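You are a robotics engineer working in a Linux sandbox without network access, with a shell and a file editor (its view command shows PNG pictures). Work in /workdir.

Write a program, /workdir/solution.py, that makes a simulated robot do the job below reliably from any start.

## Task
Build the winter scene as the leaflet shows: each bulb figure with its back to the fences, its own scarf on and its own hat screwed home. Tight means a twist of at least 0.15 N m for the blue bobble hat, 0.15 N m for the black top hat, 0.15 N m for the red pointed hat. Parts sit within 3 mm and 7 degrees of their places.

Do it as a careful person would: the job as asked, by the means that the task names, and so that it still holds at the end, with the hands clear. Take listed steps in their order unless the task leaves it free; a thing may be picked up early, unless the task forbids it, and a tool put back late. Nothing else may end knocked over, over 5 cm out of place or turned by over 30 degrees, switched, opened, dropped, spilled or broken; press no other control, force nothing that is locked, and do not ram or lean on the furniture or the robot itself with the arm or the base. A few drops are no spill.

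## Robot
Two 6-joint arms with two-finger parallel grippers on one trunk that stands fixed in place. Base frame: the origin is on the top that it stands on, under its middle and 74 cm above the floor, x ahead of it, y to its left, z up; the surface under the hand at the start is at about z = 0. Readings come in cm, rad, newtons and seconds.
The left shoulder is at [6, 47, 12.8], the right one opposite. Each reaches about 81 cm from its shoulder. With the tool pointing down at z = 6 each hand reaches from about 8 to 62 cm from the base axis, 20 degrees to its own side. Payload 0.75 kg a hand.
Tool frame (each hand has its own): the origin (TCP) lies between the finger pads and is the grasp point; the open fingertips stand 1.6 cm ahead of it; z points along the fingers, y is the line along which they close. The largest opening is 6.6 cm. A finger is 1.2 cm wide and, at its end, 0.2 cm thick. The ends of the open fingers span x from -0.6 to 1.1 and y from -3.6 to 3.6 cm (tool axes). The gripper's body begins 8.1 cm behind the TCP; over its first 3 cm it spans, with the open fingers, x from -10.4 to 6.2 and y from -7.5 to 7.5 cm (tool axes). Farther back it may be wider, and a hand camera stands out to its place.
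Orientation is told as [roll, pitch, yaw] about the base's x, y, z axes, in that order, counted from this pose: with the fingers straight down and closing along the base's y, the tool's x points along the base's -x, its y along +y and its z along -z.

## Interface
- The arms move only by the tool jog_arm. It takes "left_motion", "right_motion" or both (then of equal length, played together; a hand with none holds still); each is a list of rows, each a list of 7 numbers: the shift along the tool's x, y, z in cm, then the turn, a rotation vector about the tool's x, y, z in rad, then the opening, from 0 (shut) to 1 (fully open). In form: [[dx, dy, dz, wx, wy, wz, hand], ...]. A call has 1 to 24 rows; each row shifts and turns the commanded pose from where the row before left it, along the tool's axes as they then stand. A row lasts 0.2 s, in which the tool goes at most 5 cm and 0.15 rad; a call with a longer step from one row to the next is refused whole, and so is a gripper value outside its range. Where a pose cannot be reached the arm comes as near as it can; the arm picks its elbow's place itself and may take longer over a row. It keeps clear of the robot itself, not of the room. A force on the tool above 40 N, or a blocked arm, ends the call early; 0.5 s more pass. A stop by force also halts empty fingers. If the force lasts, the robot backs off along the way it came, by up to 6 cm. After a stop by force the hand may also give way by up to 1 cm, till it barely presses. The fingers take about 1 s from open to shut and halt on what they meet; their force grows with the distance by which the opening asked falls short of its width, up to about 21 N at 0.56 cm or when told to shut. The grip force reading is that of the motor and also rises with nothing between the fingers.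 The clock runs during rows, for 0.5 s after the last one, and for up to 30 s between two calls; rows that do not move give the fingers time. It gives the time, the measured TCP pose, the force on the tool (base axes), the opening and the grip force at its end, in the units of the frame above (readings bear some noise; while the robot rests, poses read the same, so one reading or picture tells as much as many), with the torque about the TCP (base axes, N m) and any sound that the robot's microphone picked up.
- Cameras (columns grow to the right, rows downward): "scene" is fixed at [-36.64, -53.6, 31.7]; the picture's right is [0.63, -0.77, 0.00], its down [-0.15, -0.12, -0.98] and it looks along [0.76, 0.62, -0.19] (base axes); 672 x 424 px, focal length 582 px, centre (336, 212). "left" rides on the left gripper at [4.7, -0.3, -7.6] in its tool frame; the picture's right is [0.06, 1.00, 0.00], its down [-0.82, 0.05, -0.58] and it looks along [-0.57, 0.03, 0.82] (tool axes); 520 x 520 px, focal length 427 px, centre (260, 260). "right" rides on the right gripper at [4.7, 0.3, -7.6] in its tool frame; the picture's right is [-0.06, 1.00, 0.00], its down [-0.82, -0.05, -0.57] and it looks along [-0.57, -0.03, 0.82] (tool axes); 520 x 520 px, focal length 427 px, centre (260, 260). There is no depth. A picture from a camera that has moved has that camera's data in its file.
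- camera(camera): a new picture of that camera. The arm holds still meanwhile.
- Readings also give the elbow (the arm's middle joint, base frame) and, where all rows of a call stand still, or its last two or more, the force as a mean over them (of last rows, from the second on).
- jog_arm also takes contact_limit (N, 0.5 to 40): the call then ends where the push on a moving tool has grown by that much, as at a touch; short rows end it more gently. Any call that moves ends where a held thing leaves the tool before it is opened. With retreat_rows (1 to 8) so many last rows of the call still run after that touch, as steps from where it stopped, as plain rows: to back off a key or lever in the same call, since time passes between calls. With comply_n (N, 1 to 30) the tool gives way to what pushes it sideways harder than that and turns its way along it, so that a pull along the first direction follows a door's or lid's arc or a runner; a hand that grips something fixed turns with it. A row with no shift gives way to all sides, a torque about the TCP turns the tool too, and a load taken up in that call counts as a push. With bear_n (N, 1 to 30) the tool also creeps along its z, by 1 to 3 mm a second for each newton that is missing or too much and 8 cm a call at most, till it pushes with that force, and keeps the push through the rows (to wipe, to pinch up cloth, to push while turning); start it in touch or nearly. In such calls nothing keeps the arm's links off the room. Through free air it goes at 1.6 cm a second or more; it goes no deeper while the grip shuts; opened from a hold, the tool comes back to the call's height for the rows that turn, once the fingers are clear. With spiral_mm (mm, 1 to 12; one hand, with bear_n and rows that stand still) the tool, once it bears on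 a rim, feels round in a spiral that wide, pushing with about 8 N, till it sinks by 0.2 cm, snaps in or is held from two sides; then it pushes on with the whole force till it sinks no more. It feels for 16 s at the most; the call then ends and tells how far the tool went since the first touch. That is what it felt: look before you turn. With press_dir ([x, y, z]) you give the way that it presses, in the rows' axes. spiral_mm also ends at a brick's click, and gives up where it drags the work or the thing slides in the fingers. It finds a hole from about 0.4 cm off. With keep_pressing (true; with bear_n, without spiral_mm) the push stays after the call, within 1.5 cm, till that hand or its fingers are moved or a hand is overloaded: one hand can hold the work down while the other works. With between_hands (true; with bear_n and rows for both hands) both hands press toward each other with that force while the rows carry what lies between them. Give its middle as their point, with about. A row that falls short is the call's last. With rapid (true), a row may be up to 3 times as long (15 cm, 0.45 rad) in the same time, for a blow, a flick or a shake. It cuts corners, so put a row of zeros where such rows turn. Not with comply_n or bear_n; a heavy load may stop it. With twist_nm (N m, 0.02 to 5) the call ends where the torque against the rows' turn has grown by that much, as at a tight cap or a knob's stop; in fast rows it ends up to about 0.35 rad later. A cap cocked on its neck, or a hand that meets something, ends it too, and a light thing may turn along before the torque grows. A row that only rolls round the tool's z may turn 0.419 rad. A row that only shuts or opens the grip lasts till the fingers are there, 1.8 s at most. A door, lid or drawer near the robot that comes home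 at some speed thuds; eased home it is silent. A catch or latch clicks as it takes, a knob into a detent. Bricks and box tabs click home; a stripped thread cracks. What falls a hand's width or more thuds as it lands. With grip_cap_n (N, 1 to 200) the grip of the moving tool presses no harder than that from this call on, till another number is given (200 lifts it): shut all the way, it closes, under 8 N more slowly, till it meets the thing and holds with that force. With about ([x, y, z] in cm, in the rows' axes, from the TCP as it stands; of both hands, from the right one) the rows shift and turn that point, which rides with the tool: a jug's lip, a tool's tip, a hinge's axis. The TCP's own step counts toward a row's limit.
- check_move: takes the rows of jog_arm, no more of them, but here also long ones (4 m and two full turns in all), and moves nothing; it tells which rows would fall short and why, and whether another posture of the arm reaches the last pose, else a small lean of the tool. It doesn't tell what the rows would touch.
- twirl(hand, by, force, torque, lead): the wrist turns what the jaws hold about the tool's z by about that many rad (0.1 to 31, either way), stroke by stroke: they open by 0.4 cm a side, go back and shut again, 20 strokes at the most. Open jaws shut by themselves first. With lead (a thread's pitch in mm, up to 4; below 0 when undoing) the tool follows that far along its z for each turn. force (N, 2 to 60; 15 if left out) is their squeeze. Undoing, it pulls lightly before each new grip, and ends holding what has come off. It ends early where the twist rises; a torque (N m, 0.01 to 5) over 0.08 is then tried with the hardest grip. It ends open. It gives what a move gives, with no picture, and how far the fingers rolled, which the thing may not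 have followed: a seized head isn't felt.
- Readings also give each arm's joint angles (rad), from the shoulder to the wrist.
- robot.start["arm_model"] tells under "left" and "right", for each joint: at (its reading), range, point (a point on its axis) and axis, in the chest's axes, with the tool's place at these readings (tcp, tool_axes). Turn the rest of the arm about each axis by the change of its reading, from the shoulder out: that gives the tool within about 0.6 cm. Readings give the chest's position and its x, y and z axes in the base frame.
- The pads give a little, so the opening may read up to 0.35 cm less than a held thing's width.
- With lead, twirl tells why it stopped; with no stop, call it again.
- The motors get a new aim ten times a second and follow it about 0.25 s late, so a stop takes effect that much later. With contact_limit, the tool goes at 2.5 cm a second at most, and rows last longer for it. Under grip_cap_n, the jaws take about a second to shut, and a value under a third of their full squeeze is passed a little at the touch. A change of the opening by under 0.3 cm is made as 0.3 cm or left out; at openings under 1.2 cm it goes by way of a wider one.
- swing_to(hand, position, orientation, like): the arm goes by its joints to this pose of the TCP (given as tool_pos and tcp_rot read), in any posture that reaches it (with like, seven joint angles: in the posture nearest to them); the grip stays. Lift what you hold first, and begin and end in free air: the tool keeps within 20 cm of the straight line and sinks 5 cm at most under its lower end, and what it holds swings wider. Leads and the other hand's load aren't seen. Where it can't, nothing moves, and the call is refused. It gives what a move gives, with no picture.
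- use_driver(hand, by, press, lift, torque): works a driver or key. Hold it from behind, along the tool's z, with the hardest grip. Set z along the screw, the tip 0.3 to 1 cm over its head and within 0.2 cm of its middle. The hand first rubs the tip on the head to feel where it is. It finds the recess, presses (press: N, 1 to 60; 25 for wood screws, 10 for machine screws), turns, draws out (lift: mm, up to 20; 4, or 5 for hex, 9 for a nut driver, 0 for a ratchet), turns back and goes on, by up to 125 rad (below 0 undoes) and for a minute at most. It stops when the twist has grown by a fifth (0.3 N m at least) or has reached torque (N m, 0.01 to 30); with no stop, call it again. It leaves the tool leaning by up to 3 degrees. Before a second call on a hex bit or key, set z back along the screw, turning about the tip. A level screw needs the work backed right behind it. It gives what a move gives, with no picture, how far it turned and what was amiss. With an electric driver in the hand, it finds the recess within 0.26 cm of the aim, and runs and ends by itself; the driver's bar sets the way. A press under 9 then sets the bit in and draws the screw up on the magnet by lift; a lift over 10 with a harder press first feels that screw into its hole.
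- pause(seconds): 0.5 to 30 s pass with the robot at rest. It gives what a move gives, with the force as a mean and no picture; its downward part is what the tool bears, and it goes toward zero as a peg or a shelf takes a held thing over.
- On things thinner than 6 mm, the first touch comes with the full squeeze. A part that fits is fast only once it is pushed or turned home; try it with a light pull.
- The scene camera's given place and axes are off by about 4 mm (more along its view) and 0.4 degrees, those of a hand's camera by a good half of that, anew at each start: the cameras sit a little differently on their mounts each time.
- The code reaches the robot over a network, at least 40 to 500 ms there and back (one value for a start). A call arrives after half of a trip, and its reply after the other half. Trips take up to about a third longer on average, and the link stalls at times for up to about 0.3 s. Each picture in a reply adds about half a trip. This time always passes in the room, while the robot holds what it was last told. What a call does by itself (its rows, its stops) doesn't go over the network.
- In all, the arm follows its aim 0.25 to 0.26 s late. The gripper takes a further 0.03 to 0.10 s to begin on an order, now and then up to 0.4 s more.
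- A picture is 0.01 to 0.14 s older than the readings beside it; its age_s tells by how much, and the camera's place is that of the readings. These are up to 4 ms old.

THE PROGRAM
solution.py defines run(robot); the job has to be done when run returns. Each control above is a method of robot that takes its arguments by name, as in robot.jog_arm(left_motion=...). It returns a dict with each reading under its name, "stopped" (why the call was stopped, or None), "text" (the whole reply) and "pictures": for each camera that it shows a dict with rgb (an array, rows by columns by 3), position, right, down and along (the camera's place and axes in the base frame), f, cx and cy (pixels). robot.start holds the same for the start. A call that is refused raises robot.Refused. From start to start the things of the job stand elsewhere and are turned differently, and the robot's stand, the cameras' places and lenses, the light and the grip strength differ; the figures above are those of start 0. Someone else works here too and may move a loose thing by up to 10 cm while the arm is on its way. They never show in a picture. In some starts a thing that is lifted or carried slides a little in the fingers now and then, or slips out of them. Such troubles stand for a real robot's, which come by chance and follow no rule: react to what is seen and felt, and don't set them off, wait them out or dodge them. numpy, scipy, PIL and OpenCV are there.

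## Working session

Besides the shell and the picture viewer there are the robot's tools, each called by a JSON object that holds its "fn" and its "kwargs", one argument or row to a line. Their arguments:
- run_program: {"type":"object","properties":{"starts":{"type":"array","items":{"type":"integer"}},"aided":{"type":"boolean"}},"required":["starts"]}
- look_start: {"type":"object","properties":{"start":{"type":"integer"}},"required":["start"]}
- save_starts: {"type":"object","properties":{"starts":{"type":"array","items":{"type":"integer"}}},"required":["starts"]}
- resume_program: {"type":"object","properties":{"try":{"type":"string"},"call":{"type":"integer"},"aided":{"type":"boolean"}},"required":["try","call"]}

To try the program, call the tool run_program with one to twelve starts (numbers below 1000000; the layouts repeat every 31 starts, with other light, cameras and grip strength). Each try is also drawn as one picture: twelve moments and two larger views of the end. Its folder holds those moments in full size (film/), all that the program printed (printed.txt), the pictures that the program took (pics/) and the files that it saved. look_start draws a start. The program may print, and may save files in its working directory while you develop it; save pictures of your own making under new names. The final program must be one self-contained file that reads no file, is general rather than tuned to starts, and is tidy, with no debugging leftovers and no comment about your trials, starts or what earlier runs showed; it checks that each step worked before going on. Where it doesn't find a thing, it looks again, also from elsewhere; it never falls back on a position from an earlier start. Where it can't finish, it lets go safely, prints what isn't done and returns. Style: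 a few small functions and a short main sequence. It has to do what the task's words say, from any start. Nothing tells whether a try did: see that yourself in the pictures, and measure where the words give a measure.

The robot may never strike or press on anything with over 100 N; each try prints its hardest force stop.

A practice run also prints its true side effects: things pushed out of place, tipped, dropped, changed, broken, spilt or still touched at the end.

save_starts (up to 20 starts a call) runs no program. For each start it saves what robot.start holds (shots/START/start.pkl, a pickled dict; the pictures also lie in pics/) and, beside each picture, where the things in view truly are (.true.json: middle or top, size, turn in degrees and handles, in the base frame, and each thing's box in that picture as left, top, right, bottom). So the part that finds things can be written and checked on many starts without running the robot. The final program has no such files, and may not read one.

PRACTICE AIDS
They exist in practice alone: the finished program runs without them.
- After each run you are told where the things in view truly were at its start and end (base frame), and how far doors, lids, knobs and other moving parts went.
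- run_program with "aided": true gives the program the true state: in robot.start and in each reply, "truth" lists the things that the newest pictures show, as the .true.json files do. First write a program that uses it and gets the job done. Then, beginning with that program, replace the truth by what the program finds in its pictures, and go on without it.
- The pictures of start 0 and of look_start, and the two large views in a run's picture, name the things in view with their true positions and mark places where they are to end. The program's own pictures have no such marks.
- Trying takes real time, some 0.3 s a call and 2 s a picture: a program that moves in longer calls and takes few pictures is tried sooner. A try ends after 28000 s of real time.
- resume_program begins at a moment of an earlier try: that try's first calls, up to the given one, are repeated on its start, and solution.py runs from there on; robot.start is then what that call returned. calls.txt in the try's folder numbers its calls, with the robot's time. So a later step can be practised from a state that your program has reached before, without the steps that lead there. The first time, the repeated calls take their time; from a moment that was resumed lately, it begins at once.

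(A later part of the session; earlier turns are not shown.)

```bash
cd /workdir; cat src/d_arm.py src/e_view.py
```

```text
# ---------------------------------------------------------------- arm

OPENING = 6.6
FRICTION_LAG = np.array([0.3, 0.55, 0.6, 0.25, 0.25, 0.45]) * DEG
ERROR_SPREAD = np.r_[np.array([0.8, 0.3, 0.35, 3, 1.5, 3.5, 0.17, 0.17, 0.17]) * DEG, 0.17, 0.17, 0.17,
                     0.3 * DEG, 0.3 * DEG, 0.3, 0.3, 0.1]


class Link:
    """The robot, and its newest readings of both arms."""

    def __init__(self, robot):
        self.robot, self.start, self.reply = robot, robot.start, robot.start

    def call(self, control, **arguments):
        self.reply = getattr(self.robot, control)(**arguments)
        return self.reply


class Arm:
    """One arm. Its aim and readings are in the motors' terms; all other poses are true ones, that is, calibrated."""

    def __init__(self, link, side):
        self.link, self.side = link, side
        self.motors, self.chain = (Chain(link.start["arm_model"][side], np.array(link.start["chest position"]))
                                   for _ in range(2))
        self.mount = self.lens = inv(self.read_pose()) @ camera_pose(link.start["pictures"][side])
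        self.errors = np.zeros(len(ERROR_SPREAD))
        self.sag, self.way = np.zeros(6), np.zeros(6)
        self.aim, self.opening = self.read_pose(), min(self.width, OPENING)
        self.load = self.grip = self.table_colour = None
        self.booked = []  # postures that the other arm has to leave room for

    def read(self, name):
        return np.array(self.link.reply[f"{self.side}_{name}"])

    def read_pose(self):
        return pose(Rotation.from_euler("xyz", self.read("tcp_rot")).as_matrix() @ FINGERS_DOWN,
                    self.read("tool_pos"))

    @property
    def width(self):
        return float(self.read("grip_width"))

    @property
    def q(self):
        return self.motors.solve(self.read_pose())

    @property
    def tool(self):
        return self.chain.tool(self.q)

    def assume(self, errors):
        """Takes these joint offsets and errors of the camera's mount and of the arm's stand as true."""
        self.errors, self.chain.offsets, self.lens = errors, errors[:6], nudged(self.mount, errors[6:12])
        self.chain.stand = nudged(shift(*self.chain.shoulder), np.insert(errors[12:], 2, 0))

    def reach(self, T):
        """Joint angles for a tool pose, or None where the arm does not get there with ease."""
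        q = self.chain.solve(T)
        return q if self.chain.slack(q) > 0.03 else None

    def pieces(self, q=None, width=None):
        """The shapes and poses of the hand, the limbs and what the hand holds."""
        elbow, wrist, tool = self.chain.links(self.q if q is None else q)
        limbs = [(LIMB, pose(axes_along(b - a), a)) for a, b in ((self.chain.shoulder, elbow), (elbow, wrist))]
        load = [(self.load.shape, tool @ self.grip)] if self.load else []
        return hand_pieces(tool, self.width if width is None else width) + limbs + load

    def jog(self, steps, **options):
        """Plays steps of the aim (turn, shift); returns whether they all ran as asked."""
        for first in range(0, len(steps), 24):
            part = steps[first:first + 24]
            rows = [[*map(float, s[3:]), *map(float, s[:3]), self.opening / OPENING] for s in part]
            reply = self.link.call("jog_arm", **{f"{self.side}_motion": rows}, **options)
            for step in part:
                self.aim = nudged(self.aim, step)
            cut_short = reply["stopped"] or "out of reach" in reply["text"]
            if cut_short:
                self.forget_aim()
            self.check_load()
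            if cut_short:
                return False
        return True

    def check_load(self):
        thing = self.load
        if thing and (self.width < 0.55 * thing.width_in(self.grip) or "left the tool" in (self.link.reply["stopped"] or "")):
            thing.pose, self.load = self.tool @ self.grip, None
            thing.lose()
            raise Trouble(f"the {thing.name} has slipped out of the fingers")

    def forget_aim(self):
        self.aim = self.read_pose()
        self.sag, self.way = np.zeros(6), np.zeros(6)

    def steps_through(self, aims, pace):
        """Row steps that take the aim through these joint angles, none longer than the pace."""
        steps, here = [], self.aim
        start = self.motors.solve(here)
        for end in aims:
            for count in itertools.count(1):
                poses = [here] + [self.motors.tool(start + (end - start) * (k + 1) / count) for k in range(count)]
                leg = np.array([step_between(a, b) for a, b in zip(poses, poses[1:])])
                if length(leg[:, :3]).max() < 0.145 and length(leg[:, 3:]).max() < pace:
                    break
            steps += list(leg)
            start, here = end, poses[-1]
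        return steps

    def aim_for(self, q):
        """The aim that holds the joints at q: it leads by what friction and weight take."""
        return q + self.sag + self.way * FRICTION_LAG

    def follow(self, path, pace=3.5, still=0, **options):
        """Follows a path of joint angles."""
        before, aims = self.q, []
        for q in path:
            moving = np.abs(q - before) > 0.15 * DEG
            self.way = np.where(moving, np.sign(q - before), self.way)
            aims.append(self.aim_for(q))
            before = np.where(moving, q, before)
        return self.jog(self.steps_through(aims, pace) + [np.zeros(6)] * still, **options)

    def learn(self, share=0.7):
        """Notes how far the joints have come to rest from their aim, in free air."""
        self.sag += share * (self.motors.solve(self.aim) - self.aim_for(self.q))

    def relax(self):
        """Brings the aim back to where the arm is, so that it presses on nothing."""
        self.way = np.zeros(6)
        self.follow([self.q])

    def slide(self, offsets, **options):
        """Shifts the aim, a row for each of these offsets from where it is now; the hand keeps its direction."""
        steps = np.diff([np.zeros(3), *offsets], axis=0) @ self.aim[:3, :3]
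        return self.jog([np.r_[0, 0, 0, step] for step in steps], **options)

    def set_opening(self, width, **options):
        self.opening = float(np.clip(width, 0, OPENING))
        self.jog([np.zeros(6)], **options)

    def picture(self):
        shot = self.link.robot.camera(camera=self.side)["pictures"][self.side]
        return View(self, shot)


# ---------------------------------------------------------------- pictures

def camera_pose(shot):
    axes = np.array([shot["right"], shot["down"], shot["along"]], float).T
    return pose(Rotation.from_matrix(axes).as_matrix(), shot["position"])


def sample(image, pixels, outside=np.nan):
    """The image's values at pixel positions of any shape."""
    flat = np.clip(pixels.reshape(-1, 2), -9, 9999).astype(np.float32)
    padded = np.pad(flat, ((0, -len(flat) % 1024 or 1024), (0, 0))).reshape(-1, 1024, 2)
    values = cv2.remap(image, padded, None, cv2.INTER_LINEAR, borderValue=(outside,) * 4)
    return values.reshape((-1,) + image.shape[2:])[:len(flat)].reshape(pixels.shape[:-1] + image.shape[2:])


def hidden(eye, points, pieces, margin=0.0):
    """Which of the points lie behind one of the (shape, pose) pieces."""
    covered = np.zeros(len(points), bool)
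    rays, far = unit(eye - points), length(eye - points)
    for shape, T in pieces:
        to_middle = carry(T, shape.middle) - points
        along = (to_middle * rays).sum(1)
        near = (length(to_middle - along[:, None] * rays) < shape.radius + margin) & (along > -shape.radius) & ~covered
        start, way = carry(inv(T), points[near]), rays[near] @ T[:3, :3]
        t = np.maximum(along[near] - shape.radius, 0.4)
        blocked = np.zeros(len(t), bool)
        for _ in range(14 if near.any() else 0):
            gap = shape.distance(start + way * t[:, None]) - margin
            blocked |= (gap < 0.02) & (t < far[near])
            t += np.maximum(gap, 0.25)
        covered[near] = blocked
    return covered


def paint_odds(colours):
    """For colours told as multiples of the table's: from -1 to 1, how much they are each paint and no background."""
    logs = np.log(colours + 0.1)
    light, tint = logs.mean(-1), logs[..., ::2] - logs[..., 1:2]
    grain = 0.006 / np.exp(light)
    fits = []
    for darkest, lightest, *hue, spread in PAINTS.values():
        depth, way = length(np.array(hue)), unit(np.array(hue))
        wide, long = grain + spread, grain + spread + 0.14 * depth
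        miss = (((light - np.clip(light, darkest, lightest)) / 0.15) ** 2 + ((tint @ way - depth) / long) ** 2
                + ((tint * tint).sum(-1) - (tint @ way) ** 2) / wide ** 2)
        fits.append((1 + miss / 8) ** -5.5)
    grounds = [PAINT[name] for name in ("table", "plaque", "wood")]
    rivals = [0.01 + 0.5 * sum(fits[g] for g in grounds if g != k) for k in range(len(fits))]
    return np.array([(fit - rival) / (fit + rival) for fit, rival in zip(fits, rivals)] + [0 * light], np.float32)


class View:
    """A hand camera's picture, with the calibrated pose that it was taken from."""

    def __init__(self, arm, shot):
        self.arm, self.width, self.rgb = arm, arm.width, shot["rgb"]
        self.f, self.centre = shot["f"], np.array([shot["cx"], shot["cy"]]) - 0.5
        self.q = arm.motors.solve(camera_pose(shot) @ inv(arm.mount))
        self.image = cv2.GaussianBlur(self.rgb.astype(np.float32), (0, 0), 0.7)
        self.brightness, self.known_odds = 4 * np.log(self.image.mean(2) + 20), []
        self.place()
        self.free = self.beside_fingers()

    def place(self):
        self.tool = self.arm.chain.tool(self.q)
        self.pose = self.tool @ self.arm.lens

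    def moved(self, change):
        """The same picture, as if all that it shows had been moved along with the camera."""
        view = copy(self)
        view.pose = change @ self.pose
        return view

    @property
    def eye(self):
        return self.pose[:3, 3]

    def pixels(self, points):
        c = (points - self.eye) @ self.pose[:3, :3]
        return self.f * c[..., :2] / np.maximum(c[..., 2:], 0.5) + self.centre

    def beside_fingers(self):
        """A mask that is 1 where the picture shows the room and not this hand's fingers."""
        near = np.zeros(self.rgb.shape[:2], np.uint8)
        for shape, T in hand_pieces(self.tool, self.width)[1:]:
            cv2.fillConvexPoly(near, cv2.convexHull(self.pixels(carry(T, shape.points)).astype(np.int32)), 1)
        dark = cv2.dilate(near, np.ones((31, 31))) & (self.image.max(2) < 0.6 * np.percentile(self.image, 75))
        return 1 - cv2.dilate(dark | cv2.erode(near, np.ones((31, 31))), np.ones((7, 7))).astype(np.float32)

    @property
    def odds(self):
        """For each paint, at half size: how much the picture looks like it; 0 where it tells nothing."""
        if not self.known_odds:
            small, free = (cv2.resize(m, None, fx=0.5, fy=0.5, interpolation=cv2.INTER_AREA) for m in (self.image, self.free))
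            colours = small / self.arm.table_colour
            odds = paint_odds(colours)
            odds[PAINT["white"]][small.min(2) > 238] = odds[PAINT["plaque"]][small.min(2) > 238] = 0.7
            self.known_odds.append(np.pad(odds * free, ((0, 0), (1, 1), (1, 1))))
        return self.known_odds[0]

    def paint(self, index, pixels):
        if index == PAINT["bright"]:
            return sample(self.brightness, pixels, 0)
        return sample(self.odds[index], pixels / 2 + 0.75, 0)

    def cells(self, points):
        """Where the points lie in the flattened maps of the odds."""
        size = len(self.odds[0])
        cells = np.clip(self.pixels(points) / 2 + 1.25, 0, size - 1).astype(np.int32)
        return cells[..., 1] * size + cells[..., 0]

    def unexplained(self, pieces):
        """A map like those of the odds that is 1 where the picture shows the room, and none of these pieces."""
        mask = np.pad(self.free[::2, ::2], 1)
        for shape, T in pieces:
            points = carry(T, shape.points + 0.15 * shape.normals)
            points = points[(points - self.eye) @ self.pose[:3, 2] > 3]
            if len(points):
                cv2.fillConvexPoly(mask, cv2.convexHull((self.pixels(points) / 2 + 1.25).astype(np.int32)), 0)
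        return mask

    def shows(self, points):
        """Which of the points lie in the free part of the picture."""
        return (sample(self.free, self.pixels(points), 0) > 0.5) & ((points - self.eye) @ self.pose[:3, 2] > 5)

    def find_edges(self, points, normals, paints, reach):
        """Looks for each outline point's edge within a reach of pixels.

        Returns how far outward it lies (pixels), the pixels to a cm there, and whether it was looked for and found.
        """
        across = (normals @ self.pose[:3, :3])[:, :2]
        scale = self.f / np.maximum((points - self.eye) @ self.pose[:3, 2], 0.5) / np.maximum(length(across), 0.2)
        s = np.arange(-reach - 2.5, reach + 2.6, 0.5)
        line = self.pixels(points)[:, None] + unit(across)[:, None] * s[:, None]
        colour, free = np.nan_to_num(sample(self.image, line)), sample(self.free, line, 0) > 0.99
        like = np.zeros(line.shape[:2])
        for index in np.unique(paints):
            like[paints == index] = self.paint(index, line[paints == index])
        contrast = length(colour[:, 2:-6] - colour[:, 6:-2]) * (free[:, :-8] & free[:, 8:])
        score = contrast * np.clip(0.2 + like[:, :-8] - like[:, 8:], 0, 1) * np.exp(-0.5 * (s[4:-4] / reach) ** 2)
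        peak = (contrast[:, 1:-1] >= contrast[:, :-2]) & (contrast[:, 1:-1] >= contrast[:, 2:])
        k, i = np.argmax(score[:, 1:-1] * peak, 1) + 1, np.arange(len(points))
        a, b, c = (contrast[i, k + d] for d in (-1, 0, 1))
        offset = s[4:-4][k] + 0.25 * np.clip((a - c) / np.minimum(a - 2 * b + c, -1e-6), -1, 1)
        looked = free[:, len(s) // 2 - 4] & free[:, len(s) // 2 + 4]
        return offset, scale, looked, looked & peak[i, k - 1] & (b > 10) & (score[i, k] > 1.5)


@dataclass
class Fit:
    pose: np.ndarray
    information: np.ndarray
    count: int
    support: float
    likeness: float = 0.0
    face_seen: bool = False

    @property
    def merit(self):
        return self.likeness + self.support * min(1, self.count / 150)

    def good(self, count=30, support=0.55):
        return self.count >= count and self.support >= support


def doubt(turn, move, tilt=None, height=None):
    """Information matrix of a pose's step for these standard deviations."""
    tilt, height = tilt or turn, height or move
    return np.diag(np.array([tilt, tilt, turn, move, move, height], float) ** -2)


def fit_outline(shape, guess, views, prior, others=(), reaches=(8, 6, 4, 3, 2, 2), start=None, focus=None):
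    """The pose near the guess at which the shape's outline lies on the pictures' edges, above all near the focus points."""
    T = guess if start is None else start
    for reach in reaches:
        rows, offsets, places, looked_for = [], [], [], 0
        for view in views:
            points, normals, paints = shape.outline(carry(inv(T), view.eye))
            world, outward = carry(T, points), normals @ T[:3, :3].T
            own = [] if shape is PLAQUE else [(shape, T)]
            shown = ~(hidden(view.eye, world + 0.12 * outward, own) | hidden(view.eye, world, [*others, *view.robot], 0.1))
            offset, scale, looked, found = view.find_edges(world[shown], outward[shown], paints[shown], reach)
            rows.append((np.c_[np.cross(points, normals), normals][shown] * scale[:, None])[found])
            offsets.append(offset[found])
            places.append(world[shown][found])
            looked_for += looked.sum()
        J, offsets, places = map(np.concatenate, (rows, offsets, places))
        heed = 1 if focus is None else 0.06 + 6 / (1 + (length(places[:, None] - focus).min(1) / 2.4) ** 6)
        step, back = np.zeros(6), step_between(T, guess)
        for soft in np.array([1.0, 0.5, 0.3, 0.25]) * reach:
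            weight = heed / (1 + ((offsets - J @ step) / soft) ** 2) ** 2 / (0.3 + 0.2 * reach) ** 2
            information = J.T @ (J * weight[:, None])
            step = np.linalg.solve(information + prior, J.T @ (weight * offsets) + prior @ back)
        T = nudged(T, step)
    count = int((np.abs(offsets - J @ step) < 1.2).sum())
    return Fit(T, information, count, count / max(looked_for, 1))


# ---------------------------------------------------------------- plaque and calibration

def search_plaque(view, near=None, spread=40.0):
    """The plaque's rough pose, from matching its rims against the picture as seen from above."""
    cell, centre = 0.3, np.array([32.0, 5.0]) if near is None else near[:2, 3]
    ticks = np.arange(-spread - 17, spread + 17, cell)
    floor = np.c_[grid(ticks, ticks) + centre, np.full(len(ticks) ** 2, PLAQUE.TOP)]
    light = np.where(view.free > 0, cv2.GaussianBlur(view.brightness, (0, 0), 1.2), np.nan)
    top = sample(light.astype(np.float32), view.pixels(floor)).reshape(len(ticks), -1)
    slope = np.nan_to_num(np.stack(np.gradient(top), -1))
    slope = cv2.GaussianBlur(slope / (length(slope)[..., None] + 0.12), (0, 0), 0.8).astype(np.float32)
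    turns = np.arange(0, 360, 3) * DEG if near is None else heading(near) + np.arange(-12, 13, 2) * DEG
    best = (-np.inf,)
    for turn, scale in itertools.product(turns, (0.95, 1.0, 1.05)):
        template = np.zeros((119, 119, 2), np.float32)
        cells = np.round(scale * PLAQUE.rim @ rot_z(turn).T / cell).astype(int) + 59
        np.add.at(template, (cells[:, 0], cells[:, 1]), -(PLAQUE.outward @ rot_z(turn).T)[:, :2])
        _, score, _, (j, i) = cv2.minMaxLoc(cv2.matchTemplate(slope, template, cv2.TM_CCORR))
        best = max(best, (score, turn, scale, i + 59, j + 59))
    _, turn, scale, i, j = best
    middle = view.eye + (np.array([*(centre + ticks[[i, j]]), PLAQUE.TOP]) - view.eye) / scale
    return pose(rot_z(turn), middle - PLAQUE.TOP * UP)


def sight_plaque(view, near=None, others=()):
    """The plaque as this picture alone has it, looked for ever more widely; None if it is not seen."""
    loose = doubt(0.1, 2.0)
    for spread in (40,) if near is None else (0, 5, 40):
        guess = search_plaque(view, near if spread < 40 else None, spread) if spread else near
        fit = fit_outline(PLAQUE, guess, [view], loose, others, (9, 7, 5, 4, 3, 2, 2))
        if fit.good(35 if others else 60, 0.75):
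            return fit
    return None


def table_colour(views, plaque):
    """The colour of the table round the plaque, in these pictures."""
    around = carry(plaque, np.r_[grid(np.arange(-17, 18, 2), (-10, 10), (0,)), grid((-18, 18), np.arange(-8, 9, 2), (0,))])
    colours = np.concatenate([sample(v.image, v.pixels(around), 0)[sample(v.free, v.pixels(around), 0) > 0.9] for v in views])
    return np.median(colours[np.ptp(colours, axis=1) < 0.25 * colours.max(1)], 0)


def calibrate(arms, sightings, plaque):
    """Fits the arms' errors and the plaque's pose to sightings: (view, plaque in camera axes, information)."""
    noise = np.linalg.inv(doubt(0.02 * DEG, 0.025))
    weights = [np.linalg.cholesky(np.linalg.inv(0.5 * np.linalg.inv(info + doubt(0.1, 2.0)) + noise)).T
               for *_, info in sightings]
    spread = np.tile(ERROR_SPREAD, len(arms))

    def misses(x):
        for arm, errors in zip(arms, np.split(x[3:], len(arms))):
            arm.assume(errors)
        T = pose(rot_z(x[2]), (x[0], x[1], 0))
        for view, *_ in sightings:
            view.place()
        return np.concatenate([W @ step_between(view.pose @ seen, T) for (view, seen, _), W in zip(sightings, weights)]
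                              + [x[3:] / spread])

    start = np.concatenate([plaque[:2, 3], [heading(plaque)]] + [arm.errors for arm in arms])
    x = least_squares(misses, start, x_scale=np.r_[1, 1, 0.03, spread], loss="soft_l1", f_scale=2.5, max_nfev=15).x
    each = length(misses(x)[:6 * len(sightings)].reshape(-1, 6))
    return pose(rot_z(x[2]), (x[0], x[1], 0)), each
```

```bash
cd /workdir; cat src/f_move.py src/g_find.py
```

```text
# ---------------------------------------------------------------- moving among things

LOOKING_AXES = [hand_axes(*angles) for angles in grid(np.arange(0, 360, 20), np.arange(-75, 76, 15), (-20, 0, 20)) * DEG]


def gap_between(moving, fixed, enough=5.0):
    """The least distance from the moving pieces to the fixed ones, up to what is enough."""
    for shape, T in moving:
        middle = carry(T, shape.middle)
        near = [(s, S) for s, S in fixed if length(carry(S, s.middle) - middle) < s.radius + shape.radius + enough]
        points = carry(T, shape.points) if near else None
        for other, S in near:
            local = (points - S[:3, 3]) @ S[:3, :3]
            local = local[(np.abs(local - other.middle) < other.half + max(enough, 0)).all(1)]
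            enough = min(enough, other.distance(local).min(initial=enough))
    return enough


def lowest(pieces):
    """The height of the pieces' lowest point, leaving out the limbs."""
    return min(T[2, 3] + (shape.points @ T[2, :3]).min() for shape, T in pieces if shape is not LIMB)


def straight(chain, A, B, step=1.0):
    """Joint angles along the straight way between two tool poses."""
    way = step_between(A, B)
    count = 1 + int(max(length(way[3:]) / step, length(way[:3]) / 0.1))
    return [chain.solve(nudged(A, way * (k + 1) / count)) for k in range(count)]


def joint_distance(a, b):
    """About the longest way that a point of the hand travels between two postures."""
    return length((a - b) * [50, 50, 40, 22, 22, 11])


def route(arm, goal, obstacles, margin=2.5, height=13.0):
    """Postures that lead to the goal by free air: clear of the obstacles and well above the table."""
    ends = [arm.q, goal]

    def room_at(q):
        pieces = arm.pieces(q)
        return np.array([gap_between(pieces, obstacles, margin), min(lowest(pieces[:3]), lowest(pieces) + height / 2)])

    rooms = [room_at(q) for q in ends]

    def free(q):
        """Near its ends the way may be about as tight and as low as they are."""
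        near_ends = [room - 0.1 + np.array([0.05, 0.25]) * joint_distance(q, end) for room, end in zip(rooms, ends)]
        return (room_at(q) >= np.min([(margin, height), *near_ends], 0)).all()

    def open_way(a, b):
        shares = np.linspace(0, 1, 2 + int(joint_distance(a, b) / 2.5))[1:]
        return all(free(a + (b - a) * s) for s in np.random.default_rng(0).permutation(shares))

    def stops_near(q):
        """The posture itself, then ever more raised and drawn back ones that can be reached from it."""
        yield q
        T, inward = arm.chain.tool(q), unit(arm.chain.shoulder - arm.chain.tool(q)[:3, 3]) * [1, 1, 0]
        for up, back, tip in ((6, 0, 0), (6, 0, 0.3), (6, 4, 0), (12, 5, 0), (12, 0, 0.5), (12, 12, 0), (20, 10, 0.4),
                              (2, 12, 0), (25, 20, 0.5)):
            stop = arm.chain.solve(pose(rot(tip * np.cross(UP, inward)) @ T[:3, :3], T[:3, 3] + up * UP + back * inward))
            stop = np.clip(q + wrap(stop - q), arm.chain.low + 0.04, arm.chain.high - 0.04)
            if open_way(q, stop):
                yield stop

    firsts, lasts = [], []
    for first, last in itertools.zip_longest(stops_near(ends[0]), stops_near(goal)):
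        known = len(firsts), len(lasts)
        firsts += [] if first is None else [first]
        lasts += [] if last is None else [last]
        for (i, a), (j, b) in itertools.product(enumerate(firsts), enumerate(lasts)):
            if (i >= known[0] or j >= known[1]) and open_way(a, b):
                return [a] * (i > 0) + [b] * (j > 0) + [goal]
    return None


def travel(scene, arm, goal):
    """Takes the arm to a posture by free air; returns whether it got there."""
    stops = route(arm, goal, scene.obstacles(arm))
    if stops is None:
        return False
    arm.booked = []
    if not arm.follow([q for stop in stops for q in (stop, stop, stop)]):
        if scene.link.reply["stopped"]:
            raise Trouble(f"the {arm.side} arm was stopped on its way")
        return False
    arm.learn()
    return True


def park(scene, arm):
    """Draws the arm back to its own side; returns whether it got there."""
    homes = (pose(hand_axes(0, -20 * DEG), (32, side * arm.chain.shoulder[1], z)) for side, z in ((0.95, 30), (0.8, 36)))
    return any(travel(scene, arm, arm.chain.solve(home)) for home in homes)


def go_to(scene, arm, goal, later=()):
    """Takes the arm to a posture, and the other arm out of its way, also for the postures that come later."""
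    mate = scene.other(arm)
    mate.booked = []
    in_the_way = not mate.load and min(gap_between(arm.pieces(q), mate.pieces(), 4) for q in (goal, *later)) < 4
    if in_the_way or not travel(scene, arm, goal):
        if mate.load or not (park(scene, mate) and travel(scene, arm, goal)):
            raise Trouble(f"the {arm.side} arm finds no way")
    arm.booked = list(later)


def glide(arm, T, pace=1.0, **options):
    """Moves the tool in a straight line."""
    return arm.follow(straight(arm.chain, arm.tool, T, pace), 1.5 * pace, **options)


def ease_to(arm, T, legs=(0.4, 0.7, 1)):
    """Glides to a pose in legs that take up what the joints lag; returns False where something is in the way."""
    start = arm.tool
    for share in legs:
        goal = nudged(start, share * step_between(start, T))
        glide(arm, goal, 0.7, still=1)
        if length(step_between(arm.tool, goal)[3:]) > 1.1:
            return False
        arm.learn()
    return True


def viewpoints(arm, target, distance):
    """Postures, with the camera's place, that have the target just clear of the fingertips."""
    sight = carry(arm.lens, distance * unit(np.array([0, -0.22, 1.0])))
    tools = np.array([pose(R, target - R @ sight) for R in LOOKING_AXES])
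    postures = arm.chain.solve(tools)
    within = arm.chain.slack(postures) > 0.06
    return zip(postures[within], (tools @ arm.lens)[within, :3, 3])


def look(scene, arm, points, distances=(30,), slope=60 * DEG, earlier=(), without=(), floor=13.0):
    """Takes a picture of the points from a clear place, looking down at about the slope and unlike the earlier views."""
    points = np.atleast_2d(points)
    target, obstacles, options, here = points.mean(0), scene.obstacles(arm), [], arm.q
    screens = scene.screens(arm, without)
    if arm.opening < OPENING:
        arm.set_opening(OPENING)
    for rank, distance in enumerate(distances):
        for q, eye in viewpoints(arm, target, distance):
            way = unit(eye - target)
            alike = sum(np.exp(-(length(way - unit(view.eye - target)) / 0.8) ** 2) for view in earlier)
            cost = 2 * (np.arcsin(way[2]) - slope) ** 2 + 3 * alike + 0.15 * rank + joint_distance(q, here) / 300
            options.append((cost, q, eye))
    good = []
    for cost, q, eye in sorted(options, key=lambda option: option[0]):
        if len(good) > 3 and cost > good[3][0]:
            break
        if lowest(arm.pieces(q)) > floor and gap_between(arm.pieces(q), obstacles, 2.5) >= 2.5:
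            covered = hidden(eye, points, screens).mean()
            good = sorted(good + [(cost + 3 * covered, q)] * int(covered < 0.8), key=lambda option: option[0])
    for _, q in good[:8]:
        if travel(scene, arm, q):
            return scene.picture(arm)
    return None


# ---------------------------------------------------------------- finding things

RANDOM = np.random.default_rng(1)


def likeness(shape, poses, views, count=100, edge=1.0):
    """For each pose, up to 1: how well the shape's paints fill its outline in the views, and end there.

    Each view comes with a mask of what counts in it.
    """
    points, paints = (column[:, :1 + (edge > 0), :count] for column in shape.looks)
    R, p = poses[:, :3, :3], poses[:, :3, 3]
    middles, total, seen = R @ shape.middle + p, np.zeros(len(poses)), np.zeros(len(poses))
    for view, mask in views:
        k = np.flatnonzero(view.shows(middles) & (length(middles - view.eye) < 50 + shape.radius))
        side = (np.einsum("hi,hij->hj", view.eye - middles[k], R[k]) @ SIDES.T).argmax(1)
        cells = view.cells(points[side] @ R[k, None].swapaxes(2, 3) + p[k, None, None])
        counts = mask.take(cells)
        odds = view.odds.take(cells + paints[side] * mask.size)
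        inside, beside = (odds[:, 0] * counts[:, 0]).mean(1), (np.maximum(odds[:, -1], 0) * counts[:, -1]).sum(1)
        share = counts[:, 0].mean(1)
        total[k] += np.maximum(inside - edge * share * (beside + 2) / (counts[:, -1].sum(1) + 4), -0.3)
        seen[k] += share
    return total / (seen + 1.2)


def jostled(poses, shape, spread):
    """The poses, each tilted, turned and moved at random about the shape's middle."""
    steps = RANDOM.normal(size=(len(poses), 6)) * spread
    moved = poses.copy()
    moved[:, :3, :3] = Rotation.from_rotvec(steps[:, :3]).as_matrix() @ poses[:, :3, :3]
    moved[:, :3, 3] += steps[:, 3:] + (poses - moved)[:, :3, :3] @ shape.middle
    return moved


def climb(shape, poses, views, spread, tries, count):
    """Each pose replaced by the likeliest of some near it; best first, with their likenesses."""
    around = np.array([poses] + [jostled(poses, shape, spread) for _ in range(tries)])
    scores = likeness(shape, around.reshape(-1, 4, 4), views, count).reshape(tries + 1, -1)
    order = np.argsort(-scores.max(0))
    return around[scores.argmax(0)[order], order], scores.max(0)[order]


def distinct(shape, poses, count, apart):
    """The first poses that differ from one another in place or in the way that they point."""
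    marks = np.c_[poses[:, :3, :3] @ shape.middle + poses[:, :3, 3], 2 * apart * poses[:, :3, 2]]
    return poses[np.sort(np.unique(np.round(marks / apart), axis=0, return_index=True)[1])[:count]]


def scattered(shape, poses, count):
    """The first poses, of which only a small share may come from any one part of the table."""
    parts = np.round((poses[:, :2, :3] @ shape.middle + poses[:, :2, 3]) / 7) @ [1, 100]
    order = np.argsort(parts, kind="stable")
    rank = np.arange(len(order)) - np.searchsorted(parts[order], parts[order])
    return poses[np.sort(order[rank < 2 + count // 12])[:count]]


def search(shape, rests, views, spots, spread):
    """Likely poses of a shape, best first: each way to rest is tried at each spot."""
    poses = np.repeat(rests, len(spots), 0)
    poses[:, :3, 3] += np.tile(spots, (len(rests), 1))
    scores = np.concatenate([likeness(shape, some, views, 10, 0) for some in np.array_split(poses, 1 + len(poses) // 9000)])
    poses = poses[np.argsort(-scores)[:60000]]
    for kept, tries, count, size in ((3000, 1, 20, 1), (500, 6, 30, 1), (150, 10, 50, 0.8), (50, 16, 100, 0.6),
                                     (20, 30, 100, 0.4), (14, 30, 100, 0.3), (12, 30, 100, 0.2)):
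        poses = scattered(shape, distinct(shape, poses, None, 2 * spread[3] / size ** 0.5), kept)
        poses, _ = climb(shape, poses, views, size * spread, tries, count)
    return poses


def resting(shape, tilts, turns, rolls=(0,)):
    """Poses of the shape at these angles in degrees, with its middle over the origin and its lowest point at z = 0."""
    poses = []
    for turn, tilt, roll in grid(turns, tilts, rolls) * DEG:
        R = rot_z(turn) @ rot_x(tilt) @ rot_z(roll)
        poses.append(pose(R, [*-(R @ shape.middle)[:2], -(shape.points @ R[2]).min()]))
    return poses


def face_scores(shape, T, views, others):
    """For each of the FACINGS: how plainly the pictures show a figure's marks there, set off from what lies beside them."""
    scores, apart = np.zeros(len(FACINGS)), wrap(FACINGS - FACINGS[:, None])
    for view, (belt, wide, change) in itertools.product(views, shape.marks):
        points = carry(T, belt.reshape(-1, 3))
        outward = unit(points - carry(T, (0, 0, 4.4 if belt[0, 1, 2] < 7 else 7.8)))
        weight = np.clip(3 * (unit(view.eye - points) * outward).sum(1) - 0.6, 0, 1) * view.shows(points)
        weight[weight > 0] *= ~hidden(view.eye, points[weight > 0], [(shape, T), *others, *view.robot], 0.1)
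        tone = np.log(sample(view.image, view.pixels(points), 0) + 10) @ change / (change @ change)
        inner, outer = min(2 * wide, 0.25), 0.2
        windows = np.array([[np.abs(side * apart - wide + inner / 2 + 0.01) < inner / 2,
                             np.abs(side * apart - wide - outer / 2 - 0.02) < outer / 2] for side in (-1, 1)])
        seen, sums = (windows @ v.reshape(-1, 3).mean(1) / windows.sum(-1) for v in (weight, weight * tone))
        tones = np.where(seen > 0.2, sums / (seen + 1e-9), np.nan)
        steps = (np.minimum if wide < 0.3 else np.fmin)(*(tones[:, 0] - tones[:, 1]))
        scores += np.nan_to_num(seen.min(1).mean(0) * np.clip(steps, -0.1, 1))
    return scores


def resting_fit(shape, T, masked, others):
    """The fit of a thing that rests near this pose; one that is nearly upright is taken to be quite so."""
    views = [view for view, _ in masked if view.shows(carry(T, shape.middle)[None])[0]]
    views = sorted(views, key=lambda view: length(view.eye - T[:3, 3]))[:5]
    if not views:
        return Fit(T, np.zeros((6, 6)), 0, 0)
    fit = fit_outline(shape, T, views, doubt(0.2, 0.5), others, (8, 6, 4, 3, 2))
    T, tilt = fit.pose, 0.05
    if lean(T) < 5 * DEG:
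        T, tilt = pose(rot_z(heading(T)), carry(T, shape.middle)) @ shift(*-shape.middle), 1e-4
    scores = face_scores(shape, T, views, others)
    facing = FACINGS[scores.argmax()]
    face_seen = scores.max() - scores[np.abs(wrap(FACINGS - facing)) > 35 * DEG].max() > 0.4
    fit = fit_outline(shape, T @ pose(rot_z(facing * face_seen)), views, doubt(0.07, 0.2, tilt), others, (4, 3, 2, 2))
    fit.face_seen = face_seen
    fit.likeness = likeness(shape, fit.pose[None], masked)[0]
    return fit


def find(thing, views, others, near=None, reach=15.0):
    """The fit of a thing at its likeliest pose on the table; the other pieces are known to be something else."""
    shape, step = thing.shape, 1.4 if near is None else 0.8
    spots = grid(np.arange(8, 70, step), np.arange(-54, 62, step), (0.2, 1.1))
    if near is not None:
        spots = spots[length(spots[:, :2] - near[:2]) < reach]
    rolls = thing.turns[:2 if shape.marks else 1]
    rests = resting(shape, (0,), thing.turns) + resting(shape, thing.tilts, range(0, 360, 30), rolls)
    masks = [(shape, T) for shape, T in others if shape not in (PLAQUE, FIGURE_BOARD, HAT_BOARD)]
    masked = [(view, view.unexplained(masks + view.robot)) for view in views]
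    poses = search(shape, rests, masked, spots, np.array([0.08, 0.08, 0.15, 0.4, 0.4, 0.4]) * (step / 1.4) ** 0.5)
    return max((resting_fit(shape, T, masked, others) for T in distinct(shape, poses, 6, 1.2)), key=lambda fit: fit.merit)


def poses_near(shape, guess, masked, turn, move):
    """The guess, and the likeliest poses that are about this far from it."""
    spread = np.array([turn, turn, turn / 2, move, move, move])
    poses = np.r_[[guess], jostled(np.array([guess] * 7), shape, spread)]
    for size in (0.7, 0.5, 0.35, 0.2):
        poses, _ = climb(shape, poses, masked, size * spread, 20, 100)
    return [guess, *distinct(shape, poses, 2, 1)]


def masks_for(thing, T, views, others):
    """The views, each with a mask that leaves out the robot and the things that stand in front of this one."""
    def in_front(view):
        far = length(view.eye - carry(T, thing.shape.middle))
        return [(shape, S) for shape, S in others if shape.radius < 10 and length((S - T)[:2, 3]) > 2
                and length(view.eye - carry(S, shape.middle)) < far]

    return [(view, view.unexplained(in_front(view) + view.robot[1:3])) for view in views]


def find_near(thing, views, others):
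    """The fit of a thing that rests about where it is thought to be."""
    masked = masks_for(thing, thing.pose, views, others)
    poses = poses_near(thing.shape, thing.pose, masked, 0.1, 0.5)
    if thing.shape is FENCE:
        poses += [poses[1] @ shift(x=picket) for picket in (-1.6, 1.6)]
    return max((resting_fit(thing.shape, T, masked, others) for T in poses), key=lambda fit: fit.merit)


class Ground:
    """The table from above, in cells of 1 cm: where it looks bare and where it looks like wood."""
    CORNER, SIZE = np.array([6, -58]), (78, 124)

    def __init__(self, views):
        self.bare, self.wood = self.looks(views, "table", 0), self.looks(views, "wood", 0.8)
        self.room = cv2.distanceTransform((cv2.blur(self.bare, (2, 2)) > 0.1).astype(np.uint8), cv2.DIST_L2, 0)

    def looks(self, views, paint, height):
        cells = grid(*map(np.arange, self.SIZE), (height,)) + [*self.CORNER, 0]
        total, count = np.zeros((2, len(cells)), np.float32)
        for view in views:
            k = np.flatnonzero(view.shows(cells) & (length(cells - view.eye) < 60))
            k = k[~hidden(view.eye, cells[k], view.robot)]
            total[k] += view.paint(PAINT[paint], view.pixels(cells[k]))
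            count[k] += 1
        return (total / np.maximum(count, 1)).reshape(self.SIZE)

    def find_patch(self, image, half, turns):
        """The pose of the rectangle that best covers a patch of the image, which is then wiped from it."""
        best = (-np.inf,)
        for turn in np.array(turns) * DEG:
            outside = (np.abs(grid(*[np.arange(-30, 31)] * 2) @ rot_z(turn)[:2, :2]) - half).max(1).reshape(61, 61)
            template = (np.clip(-2 * outside, -1, 1) * (outside < 3)).astype(np.float32)
            _, score, _, (j, i) = cv2.minMaxLoc(cv2.filter2D(image, -1, template, borderType=cv2.BORDER_CONSTANT))
            best = max(best, (score, turn, i, j))
        T = pose(rot_z(best[1]), (*(self.CORNER + best[2:]), 0))
        self.wipe(image, T, half)
        return T

    def wipe(self, image, T, half):
        corners = carry(T, grid((-1, 1), (-1, 1), (0,)) * [*half, 0])[:, :2] - self.CORNER
        cv2.fillConvexPoly(image, cv2.convexHull(np.round(corners[:, ::-1]).astype(np.int32)), 0)

    def furniture(self, views, plaque, scarves):
        """The figure board, the hat board, on whose rails the scarves lie, and the leaflet."""
        def fits(shape, T):
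            near = sorted(views, key=lambda view: length(view.eye + 30 * view.pose[:3, 2] - T[:3, 3]))[:8]
            return [fit_outline(shape, T @ pose(rot_z(k * np.pi / 2)), near, doubt(0.05, 1, 0.001, 0.02), (), (9, 6, 4, 2))
                    for k in range(4)]

        wood, covered = np.maximum(self.wood, 0) - np.maximum(self.bare, 0), np.maximum(0.1 - self.bare, 0)
        hats, figures = sorted((self.find_patch(wood, (12, 13), range(0, 180, 2)) for _ in range(2)),
                               key=lambda T: length(T[:3, 3] - scarves))
        figures = max(fits(FIGURE_BOARD, figures), key=lambda fit: fit.support).pose
        hats = max(fits(HAT_BOARD, hats), key=lambda fit: fit.support - length(carry(fit.pose, (0, -6, 2)) - scarves) / 50).pose
        boards = [(FIGURE_BOARD, figures), (HAT_BOARD, hats)]
        for shape, T in boards + [(PLAQUE, plaque)]:
            self.wipe(covered, T, shape.half[:2] + 1)
        return boards + [(LEAFLET, self.find_patch(covered.clip(0, 0.2), LEAFLET.half[:2], range(60, 121, 3)))]

    def free_spots(self, radius):
        """Points on bare table with this much room around them."""
        return np.c_[np.argwhere(self.room > radius) + self.CORNER, np.zeros((self.room > radius).sum())]
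```

```bash
cd /workdir; cat src/h_job.py src/j_plan.py
```

```text
# ---------------------------------------------------------------- the job

ANY_TURN = tuple(range(0, 360, 15))
PAD = 0.8  # how far ahead of the TCP the fingers pinch


@dataclass(eq=False)
class Thing:
    """A part of the scene. Its angles are in degrees."""
    name: str
    shape: Shape
    base: "Thing" = None  # what it goes into or onto
    spot: tuple = (0, 0, 0)  # where it is put, in the base's frame
    fits: tuple = ANY_TURN  # the turns that it may have there
    depth: float = 1.1  # how far it goes down into or over its base
    thread: float = 0.0  # how much farther it is screwed
    tips: tuple = ((0, 0, 0.3),)  # the points that meet the base first
    pinches: tuple = ()  # where the fingers may take it, best first: x, y, z and its width there
    stands: bool = True  # whether it can be stood on the table
    turns: tuple = (0,)  # turns that look different
    tilts: tuple = ()  # tilts at which it may lie about
    sure: float = 0.75  # the merit of a fit that leaves no doubt
    pose: np.ndarray = None
    last_seen: np.ndarray = None
    face_seen: bool = False
    placed: bool = False
    tight: bool = False
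    tries: int = 0
    troubles: int = 0

    @property
    def middle(self):
        return carry(self.pose, self.shape.middle)

    @property
    def snug(self):
        """Whether it goes into a close hole, rather than loosely over a figure."""
        return self.base.shape is PLAQUE

    @property
    def done(self):
        return self.placed and (self.tight or not self.thread)

    def alike(self, T):
        """The poses that are as good as this one."""
        return [T @ pose(rot_z(turn * DEG)) for turn in self.fits]

    def places(self):
        return self.alike(self.base.pose @ shift(*self.spot))

    def width_in(self, grip):
        pad = carry(inv(grip), PAD * UP)
        return min(self.pinches, key=lambda pinch: length(pinch[:3] - pad))[3]

    def jaws_for(self, grip):
        return min(self.width_in(grip) + 1.8, OPENING)

    def nearest_place(self, T):
        return min(self.places(), key=lambda place: abs(heading(inv(place) @ T)))

    def in_place(self, T):
        """Whether it sits in its place when it has this pose, as nearly as pictures can tell."""
        if not self.base.placed:
            return False
        off = inv(self.nearest_place(T)) @ T
        aside, above = length(carry(off, self.shape.middle)[:2]), off[2, 3]
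        return bool(aside < 0.5 and -0.45 - self.thread < above < 0.45 and lean(off) < 6 * DEG and abs(heading(off)) < 30 * DEG)

    def settle(self):
        """Notes that it sits in its place, which then tells its pose better than pictures do."""
        self.pose, self.placed = self.nearest_place(self.pose) @ shift(z=-self.thread * self.tight), True

    def lose(self):
        """Notes that it is no longer where it was."""
        self.last_seen = self.last_seen if self.pose is None else self.middle
        self.pose, self.placed, self.face_seen = None, False, False

    def adopt(self, fit):
        """Takes the fit's pose if it is likely enough; returns whether it is."""
        if fit.merit < 0.75 * self.sure:
            return False
        self.pose, self.face_seen = fit.pose, self.face_seen or fit.face_seen
        return True


def leaflet_steps(plaque):
    """The parts, step by step as the leaflet has them; the figures face the plaque's -y, away from the fences."""
    figures = [Thing(name, shape, plaque, (*pocket, 0.7), (0,), pinches=((0, 0, 10.2, 2.5),), turns=(0, 180, 90, 270), tilts=(104,))
               for name, shape, pocket in zip(("penguin", "snowman", "elf"), (PENGUIN, SNOWMAN, ELF), PLAQUE.POCKETS)]
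    scarves = [Thing(f"{paint} scarf", scarf(paint), figure, (0, 0, 6.2), depth=5.3, pinches=((0, 0, 0.75, 5.55), (0, 0, 1.05, 5.55)))
               for paint, figure in zip(("yellow", "red", "purple"), figures)]
    hats = [Thing(f"{name} hat", shape, figure, (0, 0, 10.08), depth=1.4, thread=0.72, pinches=((0, 0, 1.6, 3.35),), tilts=(tilt,))
            for name, shape, tilt, figure in zip(("bobble", "top", "pointed"), (BOBBLE_HAT, TOP_HAT, POINTED_HAT),
                                                 (100, 97, 108), figures)]
    sides = (("left", -1), ("right", 1))
    rails = ((0, 0, 5.15, 0.72), *((x, 0, 4.95, 0.72) for x in (-1.4, 1.4, -3.1, 3.1)))
    fences = [Thing(f"{name} fence", FENCE, plaque, (4.7 * side, 5, 0.7), (0, 180), tips=((-3, 0, 0.3), (3, 0, 0.3)),
                    pinches=rails, stands=False, turns=ANY_TURN[:12], tilts=(90,), sure=0.55) for name, side in sides]
    trees = [Thing(f"{name} tree", TREE, plaque, (12.5 * side, 4, 0.7), pinches=((0, 0, 7.7, 2.25), (0, 0, 3.45, 3.85)),
                   stands=False, tilts=(75, 102)) for name, side in sides]
    return [figures, scarves, hats, fences, trees]


class Scene:
    """What is known of the arms and of the things on the table."""

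    def __init__(self, robot):
        self.link = Link(robot)
        self.arms = [Arm(self.link, side) for side in ("left", "right")]
        self.plaque = Thing("plaque", PLAQUE, fits=(0,), pinches=((0, -5.62, 1.85, 2.7),), placed=True)
        self.steps = leaflet_steps(self.plaque)
        self.things = [thing for step in self.steps for thing in step]
        self.room = [(shape, np.eye(4)) for shape in (TRUNK, WALLS)]
        self.furniture, self.ground = [(UNSEEN, np.eye(4))], None

    def other(self, arm):
        return self.arms[arm is self.arms[0]]

    def riders(self, base):
        return [thing for thing in self.things if thing.base is base and thing.placed]

    def move_base(self, base, T):
        """Notes a thing's new pose; what sits on it has gone along."""
        for rider in self.riders(base):
            self.move_base(rider, T @ inv(base.pose) @ rider.pose)
        base.pose = T

    def pieces(self, without=()):
        """The shapes and poses of what stands on the table."""
        left_out = [*without, *(arm.load for arm in self.arms)]
        return self.furniture + [(t.shape, t.pose) for t in (self.plaque, *self.things) if t.pose is not None and t not in left_out]

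    def around(self, thing):
        """What a hand has to keep clear of while it handles the thing."""
        return self.room + self.pieces([thing])

    def obstacles(self, arm):
        mate = self.other(arm)
        return self.room + self.pieces() + [piece for q in (mate.q, *mate.booked) for piece in mate.pieces(q)]

    def screens(self, arm, without=()):
        """What may hide things from this arm's camera."""
        mate = self.other(arm)
        return [p for p in self.pieces(without) if p[0] is not UNSEEN] + mate.pieces()[:5 if mate.load in without else None]

    def picture(self, arm):
        view = arm.picture()
        bases = [(ARM_BASE, shift(*a.chain.shoulder[:2])) for a in self.arms]
        view.robot = self.other(arm).pieces()[:5] + arm.pieces()[3:5] + bases
        view.tools = {a: a.tool for a in self.arms}
        return view


# ---------------------------------------------------------------- planning

MEETINGS = np.array([pose(R, (x, 0, 29)) for x in (27, 35) for R in Rotation.random(900, random_state=0).as_matrix()])


@dataclass
class Move:
    """One hand takes a thing and brings it somewhere."""
    arm: Arm
    grip: np.ndarray  # the thing's pose in the tool's frame
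    start: np.ndarray
    end: np.ndarray
    last: bool = False


def grip_at(pinch, azimuth=0.0, pitch=0.0):
    """A thing's pose in the tool's frame when it is pinched at this point, across its axis."""
    return inv(pose(hand_axes(azimuth, pitch), pinch[:3]) @ shift(z=-PAD))


def grips_of(thing):
    """The grips in which the shut fingers touch the thing only where they pinch it, and a cost for each."""
    grips, costs = [], []
    for (rank, pinch), pitch in itertools.product(enumerate(thing.pinches), np.arange(-130, 131, 10) * DEG):
        fingers = hand_pieces(inv(grip_at(pinch, 0, pitch)), pinch[3] + 0.4)
        if gap_between(fingers, [(thing.shape, np.eye(4))], 1) > 0:
            for turn in ANY_TURN if thing.shape.marks else (0,):
                grips.append(grip_at(pinch, turn * DEG, pitch))
                costs.append(abs(pitch) + 0.3 * rank)
    return np.array(grips), np.array(costs)


def rise_for(thing):
    """How far above its place a thing is held before it goes in."""
    return thing.depth + (1.8 if thing.snug else 1.0)


def lift_for(thing):
    """How far a thing is lifted straight up from where it rests: from a figure, till it is clear of it."""
    return max(2.6, rise_for(thing) if thing.pose[2, 3] > 5 else 0)


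class Holds:
    """The ways for an arm to hold a thing, in each of some grips, at any of some poses.

    For each it has three postures: at the pose, risen above it, and with the fingers drawn off.
    """

    def __init__(self, arm, thing, poses, grips, rise, obstacles, ease=1.0):
        self.arm, self.thing, self.poses, self.grips, self.obstacles, self.ease = arm, thing, poses, grips, obstacles, ease
        T = np.array(poses)[:, None] @ np.linalg.inv(grips)
        spans = [carry(grip, thing.shape.points) for grip in grips]
        back = np.array([shift(z=span[np.abs(span[:, 0]) < 2, 2].min(initial=0) - 2.4) for span in spans])
        leaning = arm.chain.solve(np.array([T @ back @ pose(rot_y(lean)) for lean in (0, 0.2, -0.2)]))
        first_easy = np.minimum(arm.chain.slack(leaning), 0.1).argmax(0)
        off = np.take_along_axis(leaning, first_easy[None, ..., None], 0)[0]
        self.postures = np.stack([arm.chain.solve(T), arm.chain.solve(shift(z=rise) @ T), off], -2)
        slack = arm.chain.slack(self.postures).min(-1)
        strains = 0.6 * np.arccos(np.clip(-T[..., 2, 2], -1, 1)) ** 2 + 4 * np.maximum(0.4 - slack, 0) ** 2
        easy = (slack > 0.025 + 0.035 * ease) & (np.ptp(self.postures, axis=-2).max(-1) < 0.9)
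        self.strains, self.known = np.where(easy, strains, np.inf), {}

    def crowding(self, p, g, also=()):
        """A cost for how near the open hand comes to other things; infinite if it would touch."""
        at, _, off = self.postures[p, g]
        cost, obstacles = 0, [*self.obstacles, *also]
        for q in (at, (at + off) / 2, off):
            hand, *fingers, upper, fore = self.arm.pieces(q, self.thing.jaws_for(self.grips[g]))[:5]
            tips = gap_between(fingers, obstacles, min(1.2, lowest(fingers) + 0.1))
            body = gap_between([hand, upper, fore], obstacles, min(3.0, lowest([hand])))
            if tips < 0.25 * self.ease - 0.1 or body < 0.5 * self.ease + 0.15:
                return np.inf
            cost = max(cost, (1.2 - tips) ** 2 + 0.2 * (3 - body) ** 2)
        return cost

    def best(self, g=0):
        """For a grip: the least cost, and the index of the pose that has it."""
        if g not in self.known:
            self.known[g] = (np.inf, 0)
            for p in np.argsort(self.strains[:, g]):
                if not self.strains[p, g] < self.known[g][0] - 0.05:
                    break
                self.known[g] = min(self.known[g], (self.strains[p, g] + self.crowding(p, g), p))
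        return self.known[g]

    def pose_for(self, g):
        return self.poses[self.best(g)[1]]


def postures_for(arm, thing, T, grip, rise=0.0):
    """The arm's postures that hold the thing at a pose, risen above it, and with the fingers drawn off."""
    return Holds(arm, thing, [T], [grip], rise, []).postures[0, 0]


def rests(scene, thing, lying, count=12):
    """Ways to set the thing down on bare table within easy reach of one arm or both, each a list of poses."""
    radius = 1 + (thing.shape.radius if lying else length(thing.shape.half[:2]))
    free = scene.ground.free_spots(radius)
    free = free[np.min([shape.distance(carry(inv(T), free + UP)) for shape, T in scene.around(thing)], 0) > radius]
    far = np.array([np.abs(length((free - arm.chain.shoulder)[:, :2]) - 42) for arm in scene.arms])
    costs = np.array([far.min(0) + 0.15 * length(free - thing.middle), far.max(0)]) + np.maximum(18 - free[:, 0], 0)
    for k in range(count if len(free) else 0):
        spot = free[costs[k % 2].argmin()]
        costs += 100 * (length(free - spot) < 6)
        for way in range(0, 360, 60) if lying else ():
            yield [shift(*spot) @ T for T in resting(thing.shape, thing.tilts[-1:], (way,), (90, 270))]
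        if not lying:
            yield [pose(rot_z(turn * DEG), spot) for turn in ANY_TURN]


class Planner:
    """Finds ways to bring a thing to its place, where needed by way of the table or from hand to hand."""

    def __init__(self, scene, thing, ease=1.0):
        self.scene, self.thing, self.ease, self.obstacles = scene, thing, ease, scene.around(thing)
        self.grips, self.costs = grips_of(thing)
        self.lying, start = lean(thing.pose) > 45 * DEG, thing.pose
        if self.lying and thing.shape is not FENCE:  # a round thing's roll is counted from the top
            start = start @ pose(rot_z(np.arctan2(start[2, 1], start[2, 0])))
        self.takes, self.puts = self.holds(thing.alike(start), lift_for(thing)), self.holds(thing.places(), rise_for(thing))

    def holds(self, poses, rise=2.6):
        return [Holds(arm, self.thing, poses, self.grips, rise, self.obstacles, self.ease) for arm in self.scene.arms]

    def move(self, takes, puts, limit):
        """The cheapest move of one hand that costs less than the limit, or None."""
        best = None
        for take, put in zip(takes, puts):
            least = self.costs + take.strains.min(0) + put.strains.min(0)
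            for g in np.argsort(least):
                if not least[g] < limit - 0.1:
                    break
                cost = self.costs[g] + take.best(g)[0]
                if cost < limit and cost + put.best(g)[0] < limit:
                    limit = cost + put.best(g)[0]
                    best = Move(take.arm, self.grips[g], take.pose_for(g), put.pose_for(g), puts is self.puts)
        return best

    def direct(self, limit):
        face_unknown = self.thing.shape.marks and self.lying
        move = None if face_unknown else self.move(self.takes, self.puts, limit)
        return move and [move]

    def by_table(self, limit, lying=False):
        """A move that sets the thing down where it can be taken anew."""
        for ends in rests(self.scene, self.thing, lying) if (self.lying if lying else self.thing.stands) else ():
            move = self.move(self.takes, self.holds(ends), limit)
            if move and self.move(self.holds(self.thing.alike(move.end)), self.puts, limit):
                return [move]
        return None

    def meeting(self, giver, first, second):
        """A pose in the air at which the thing can go from this arm's grip to the other's, as each of them has it."""
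        thing, taker = self.thing, self.scene.other(giver)
        for grip in thing.alike(second)[::1 + len(thing.fits) // 10]:
            if gap_between(*(hand_pieces(inv(g), thing.jaws_for(g)) for g in (first, grip)), 0.9) < 0.9:
                continue
            give, take = (Holds(arm, thing, MEETINGS, [g], 0, self.obstacles) for arm, g in ((giver, first), (taker, grip)))
            strains = (give.strains + take.strains)[:, 0]
            for p in np.argsort(strains)[:6]:
                if strains[p] + sum(a.crowding(p, 0, b.arm.pieces(b.postures[p, 0, 0], 2)[:5])
                                    for a, b in ((give, take), (take, give))) < 6:
                    return MEETINGS[p], MEETINGS[p] @ inv(grip) @ second
        return None

    def by_hand(self, limit):
        """Two moves, between which the thing goes from one hand to the other."""
        count, options = len(self.grips), []
        for take, put in () if self.thing.stands else zip(self.takes, self.puts[::-1]):
            takes, puts = ([holds.best(g)[0] for g in range(count)] for holds in (take, put))
            options += [(takes[g] + puts[h] + self.costs[h], take, put, g, h) for g in range(count) for h in range(count)]
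        for cost, take, put, g, h in sorted((option for option in options if option[0] < limit), key=lambda option: option[0]):
            meeting = self.meeting(take.arm, self.grips[g], self.grips[h])
            if meeting:
                return [Move(take.arm, self.grips[g], take.pose_for(g), meeting[0]),
                        Move(put.arm, self.grips[h], meeting[1], put.pose_for(h), True)]
        return None


def plan_moves(scene, thing):
    """The next moves on the thing's way to its place."""
    for ease, limit in ((1, 5), (0.2, 7.5)):
        planner = Planner(scene, thing, ease)
        moves = (planner.direct(limit - 1.3) or planner.by_table(limit - 1.3) or planner.direct(limit) or planner.by_table(limit)
                 or planner.by_hand(limit + 2) or planner.by_table(limit, lying=True))
        if moves:
            return moves
    raise Trouble(f"there is no way to bring the {thing.name} to its place")


def plaque_slack(scene, T):
    """With the plaque at this pose: how easily the hats and fences are reached from straight above."""
    spots = [carry(T, (*pocket, 13.3)) for pocket in PLAQUE.POCKETS] + [carry(T, (x, 5, z)) for x in (-4.7, 4.7) for z in (7, 10)]
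    slacks = []
    for arm in scene.arms:
        tools = [pose(hand_axes(np.arctan2(*(spot - arm.chain.shoulder)[1::-1])), spot) for spot in spots]
        slacks.append(arm.chain.slack(arm.chain.solve(np.array(tools))))
    return np.max(slacks, 0).min()


def better_plaque_pose(scene, first):
    """A free pose near the plaque's first one at which the arms reach it well, or None if it lies well enough."""
    def cost(T):
        step = step_between(scene.plaque.pose, T)
        return 0.004 * length(step[3:]) + 0.06 * length(step[:3]) - min(plaque_slack(scene, T), 0.12)

    if plaque_slack(scene, scene.plaque.pose) > 0.085:
        return None
    others = scene.around(scene.plaque)
    steps = [(x, y, turn) for x, y, turn in grid(np.arange(-4, 4.1, 0.5), np.arange(-4, 4.1, 0.5), (-18, -9, 0, 9, 18))
             if np.hypot(x, y) < 4.05]
    for T in sorted((first @ pose(rot_z(turn * DEG), (x, y, 0)) for x, y, turn in steps), key=cost):
        if cost(T) > cost(scene.plaque.pose) - 0.01:
            break
        way = step_between(scene.plaque.pose, T)
        gaps = [gap_between([(PLAQUE, nudged(scene.plaque.pose, share * way))], others, 1) for share in (0, 0.5, 1)]
        if min(gaps[1:]) >= min(gaps[0], 0.9):
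            return T
    return None
```

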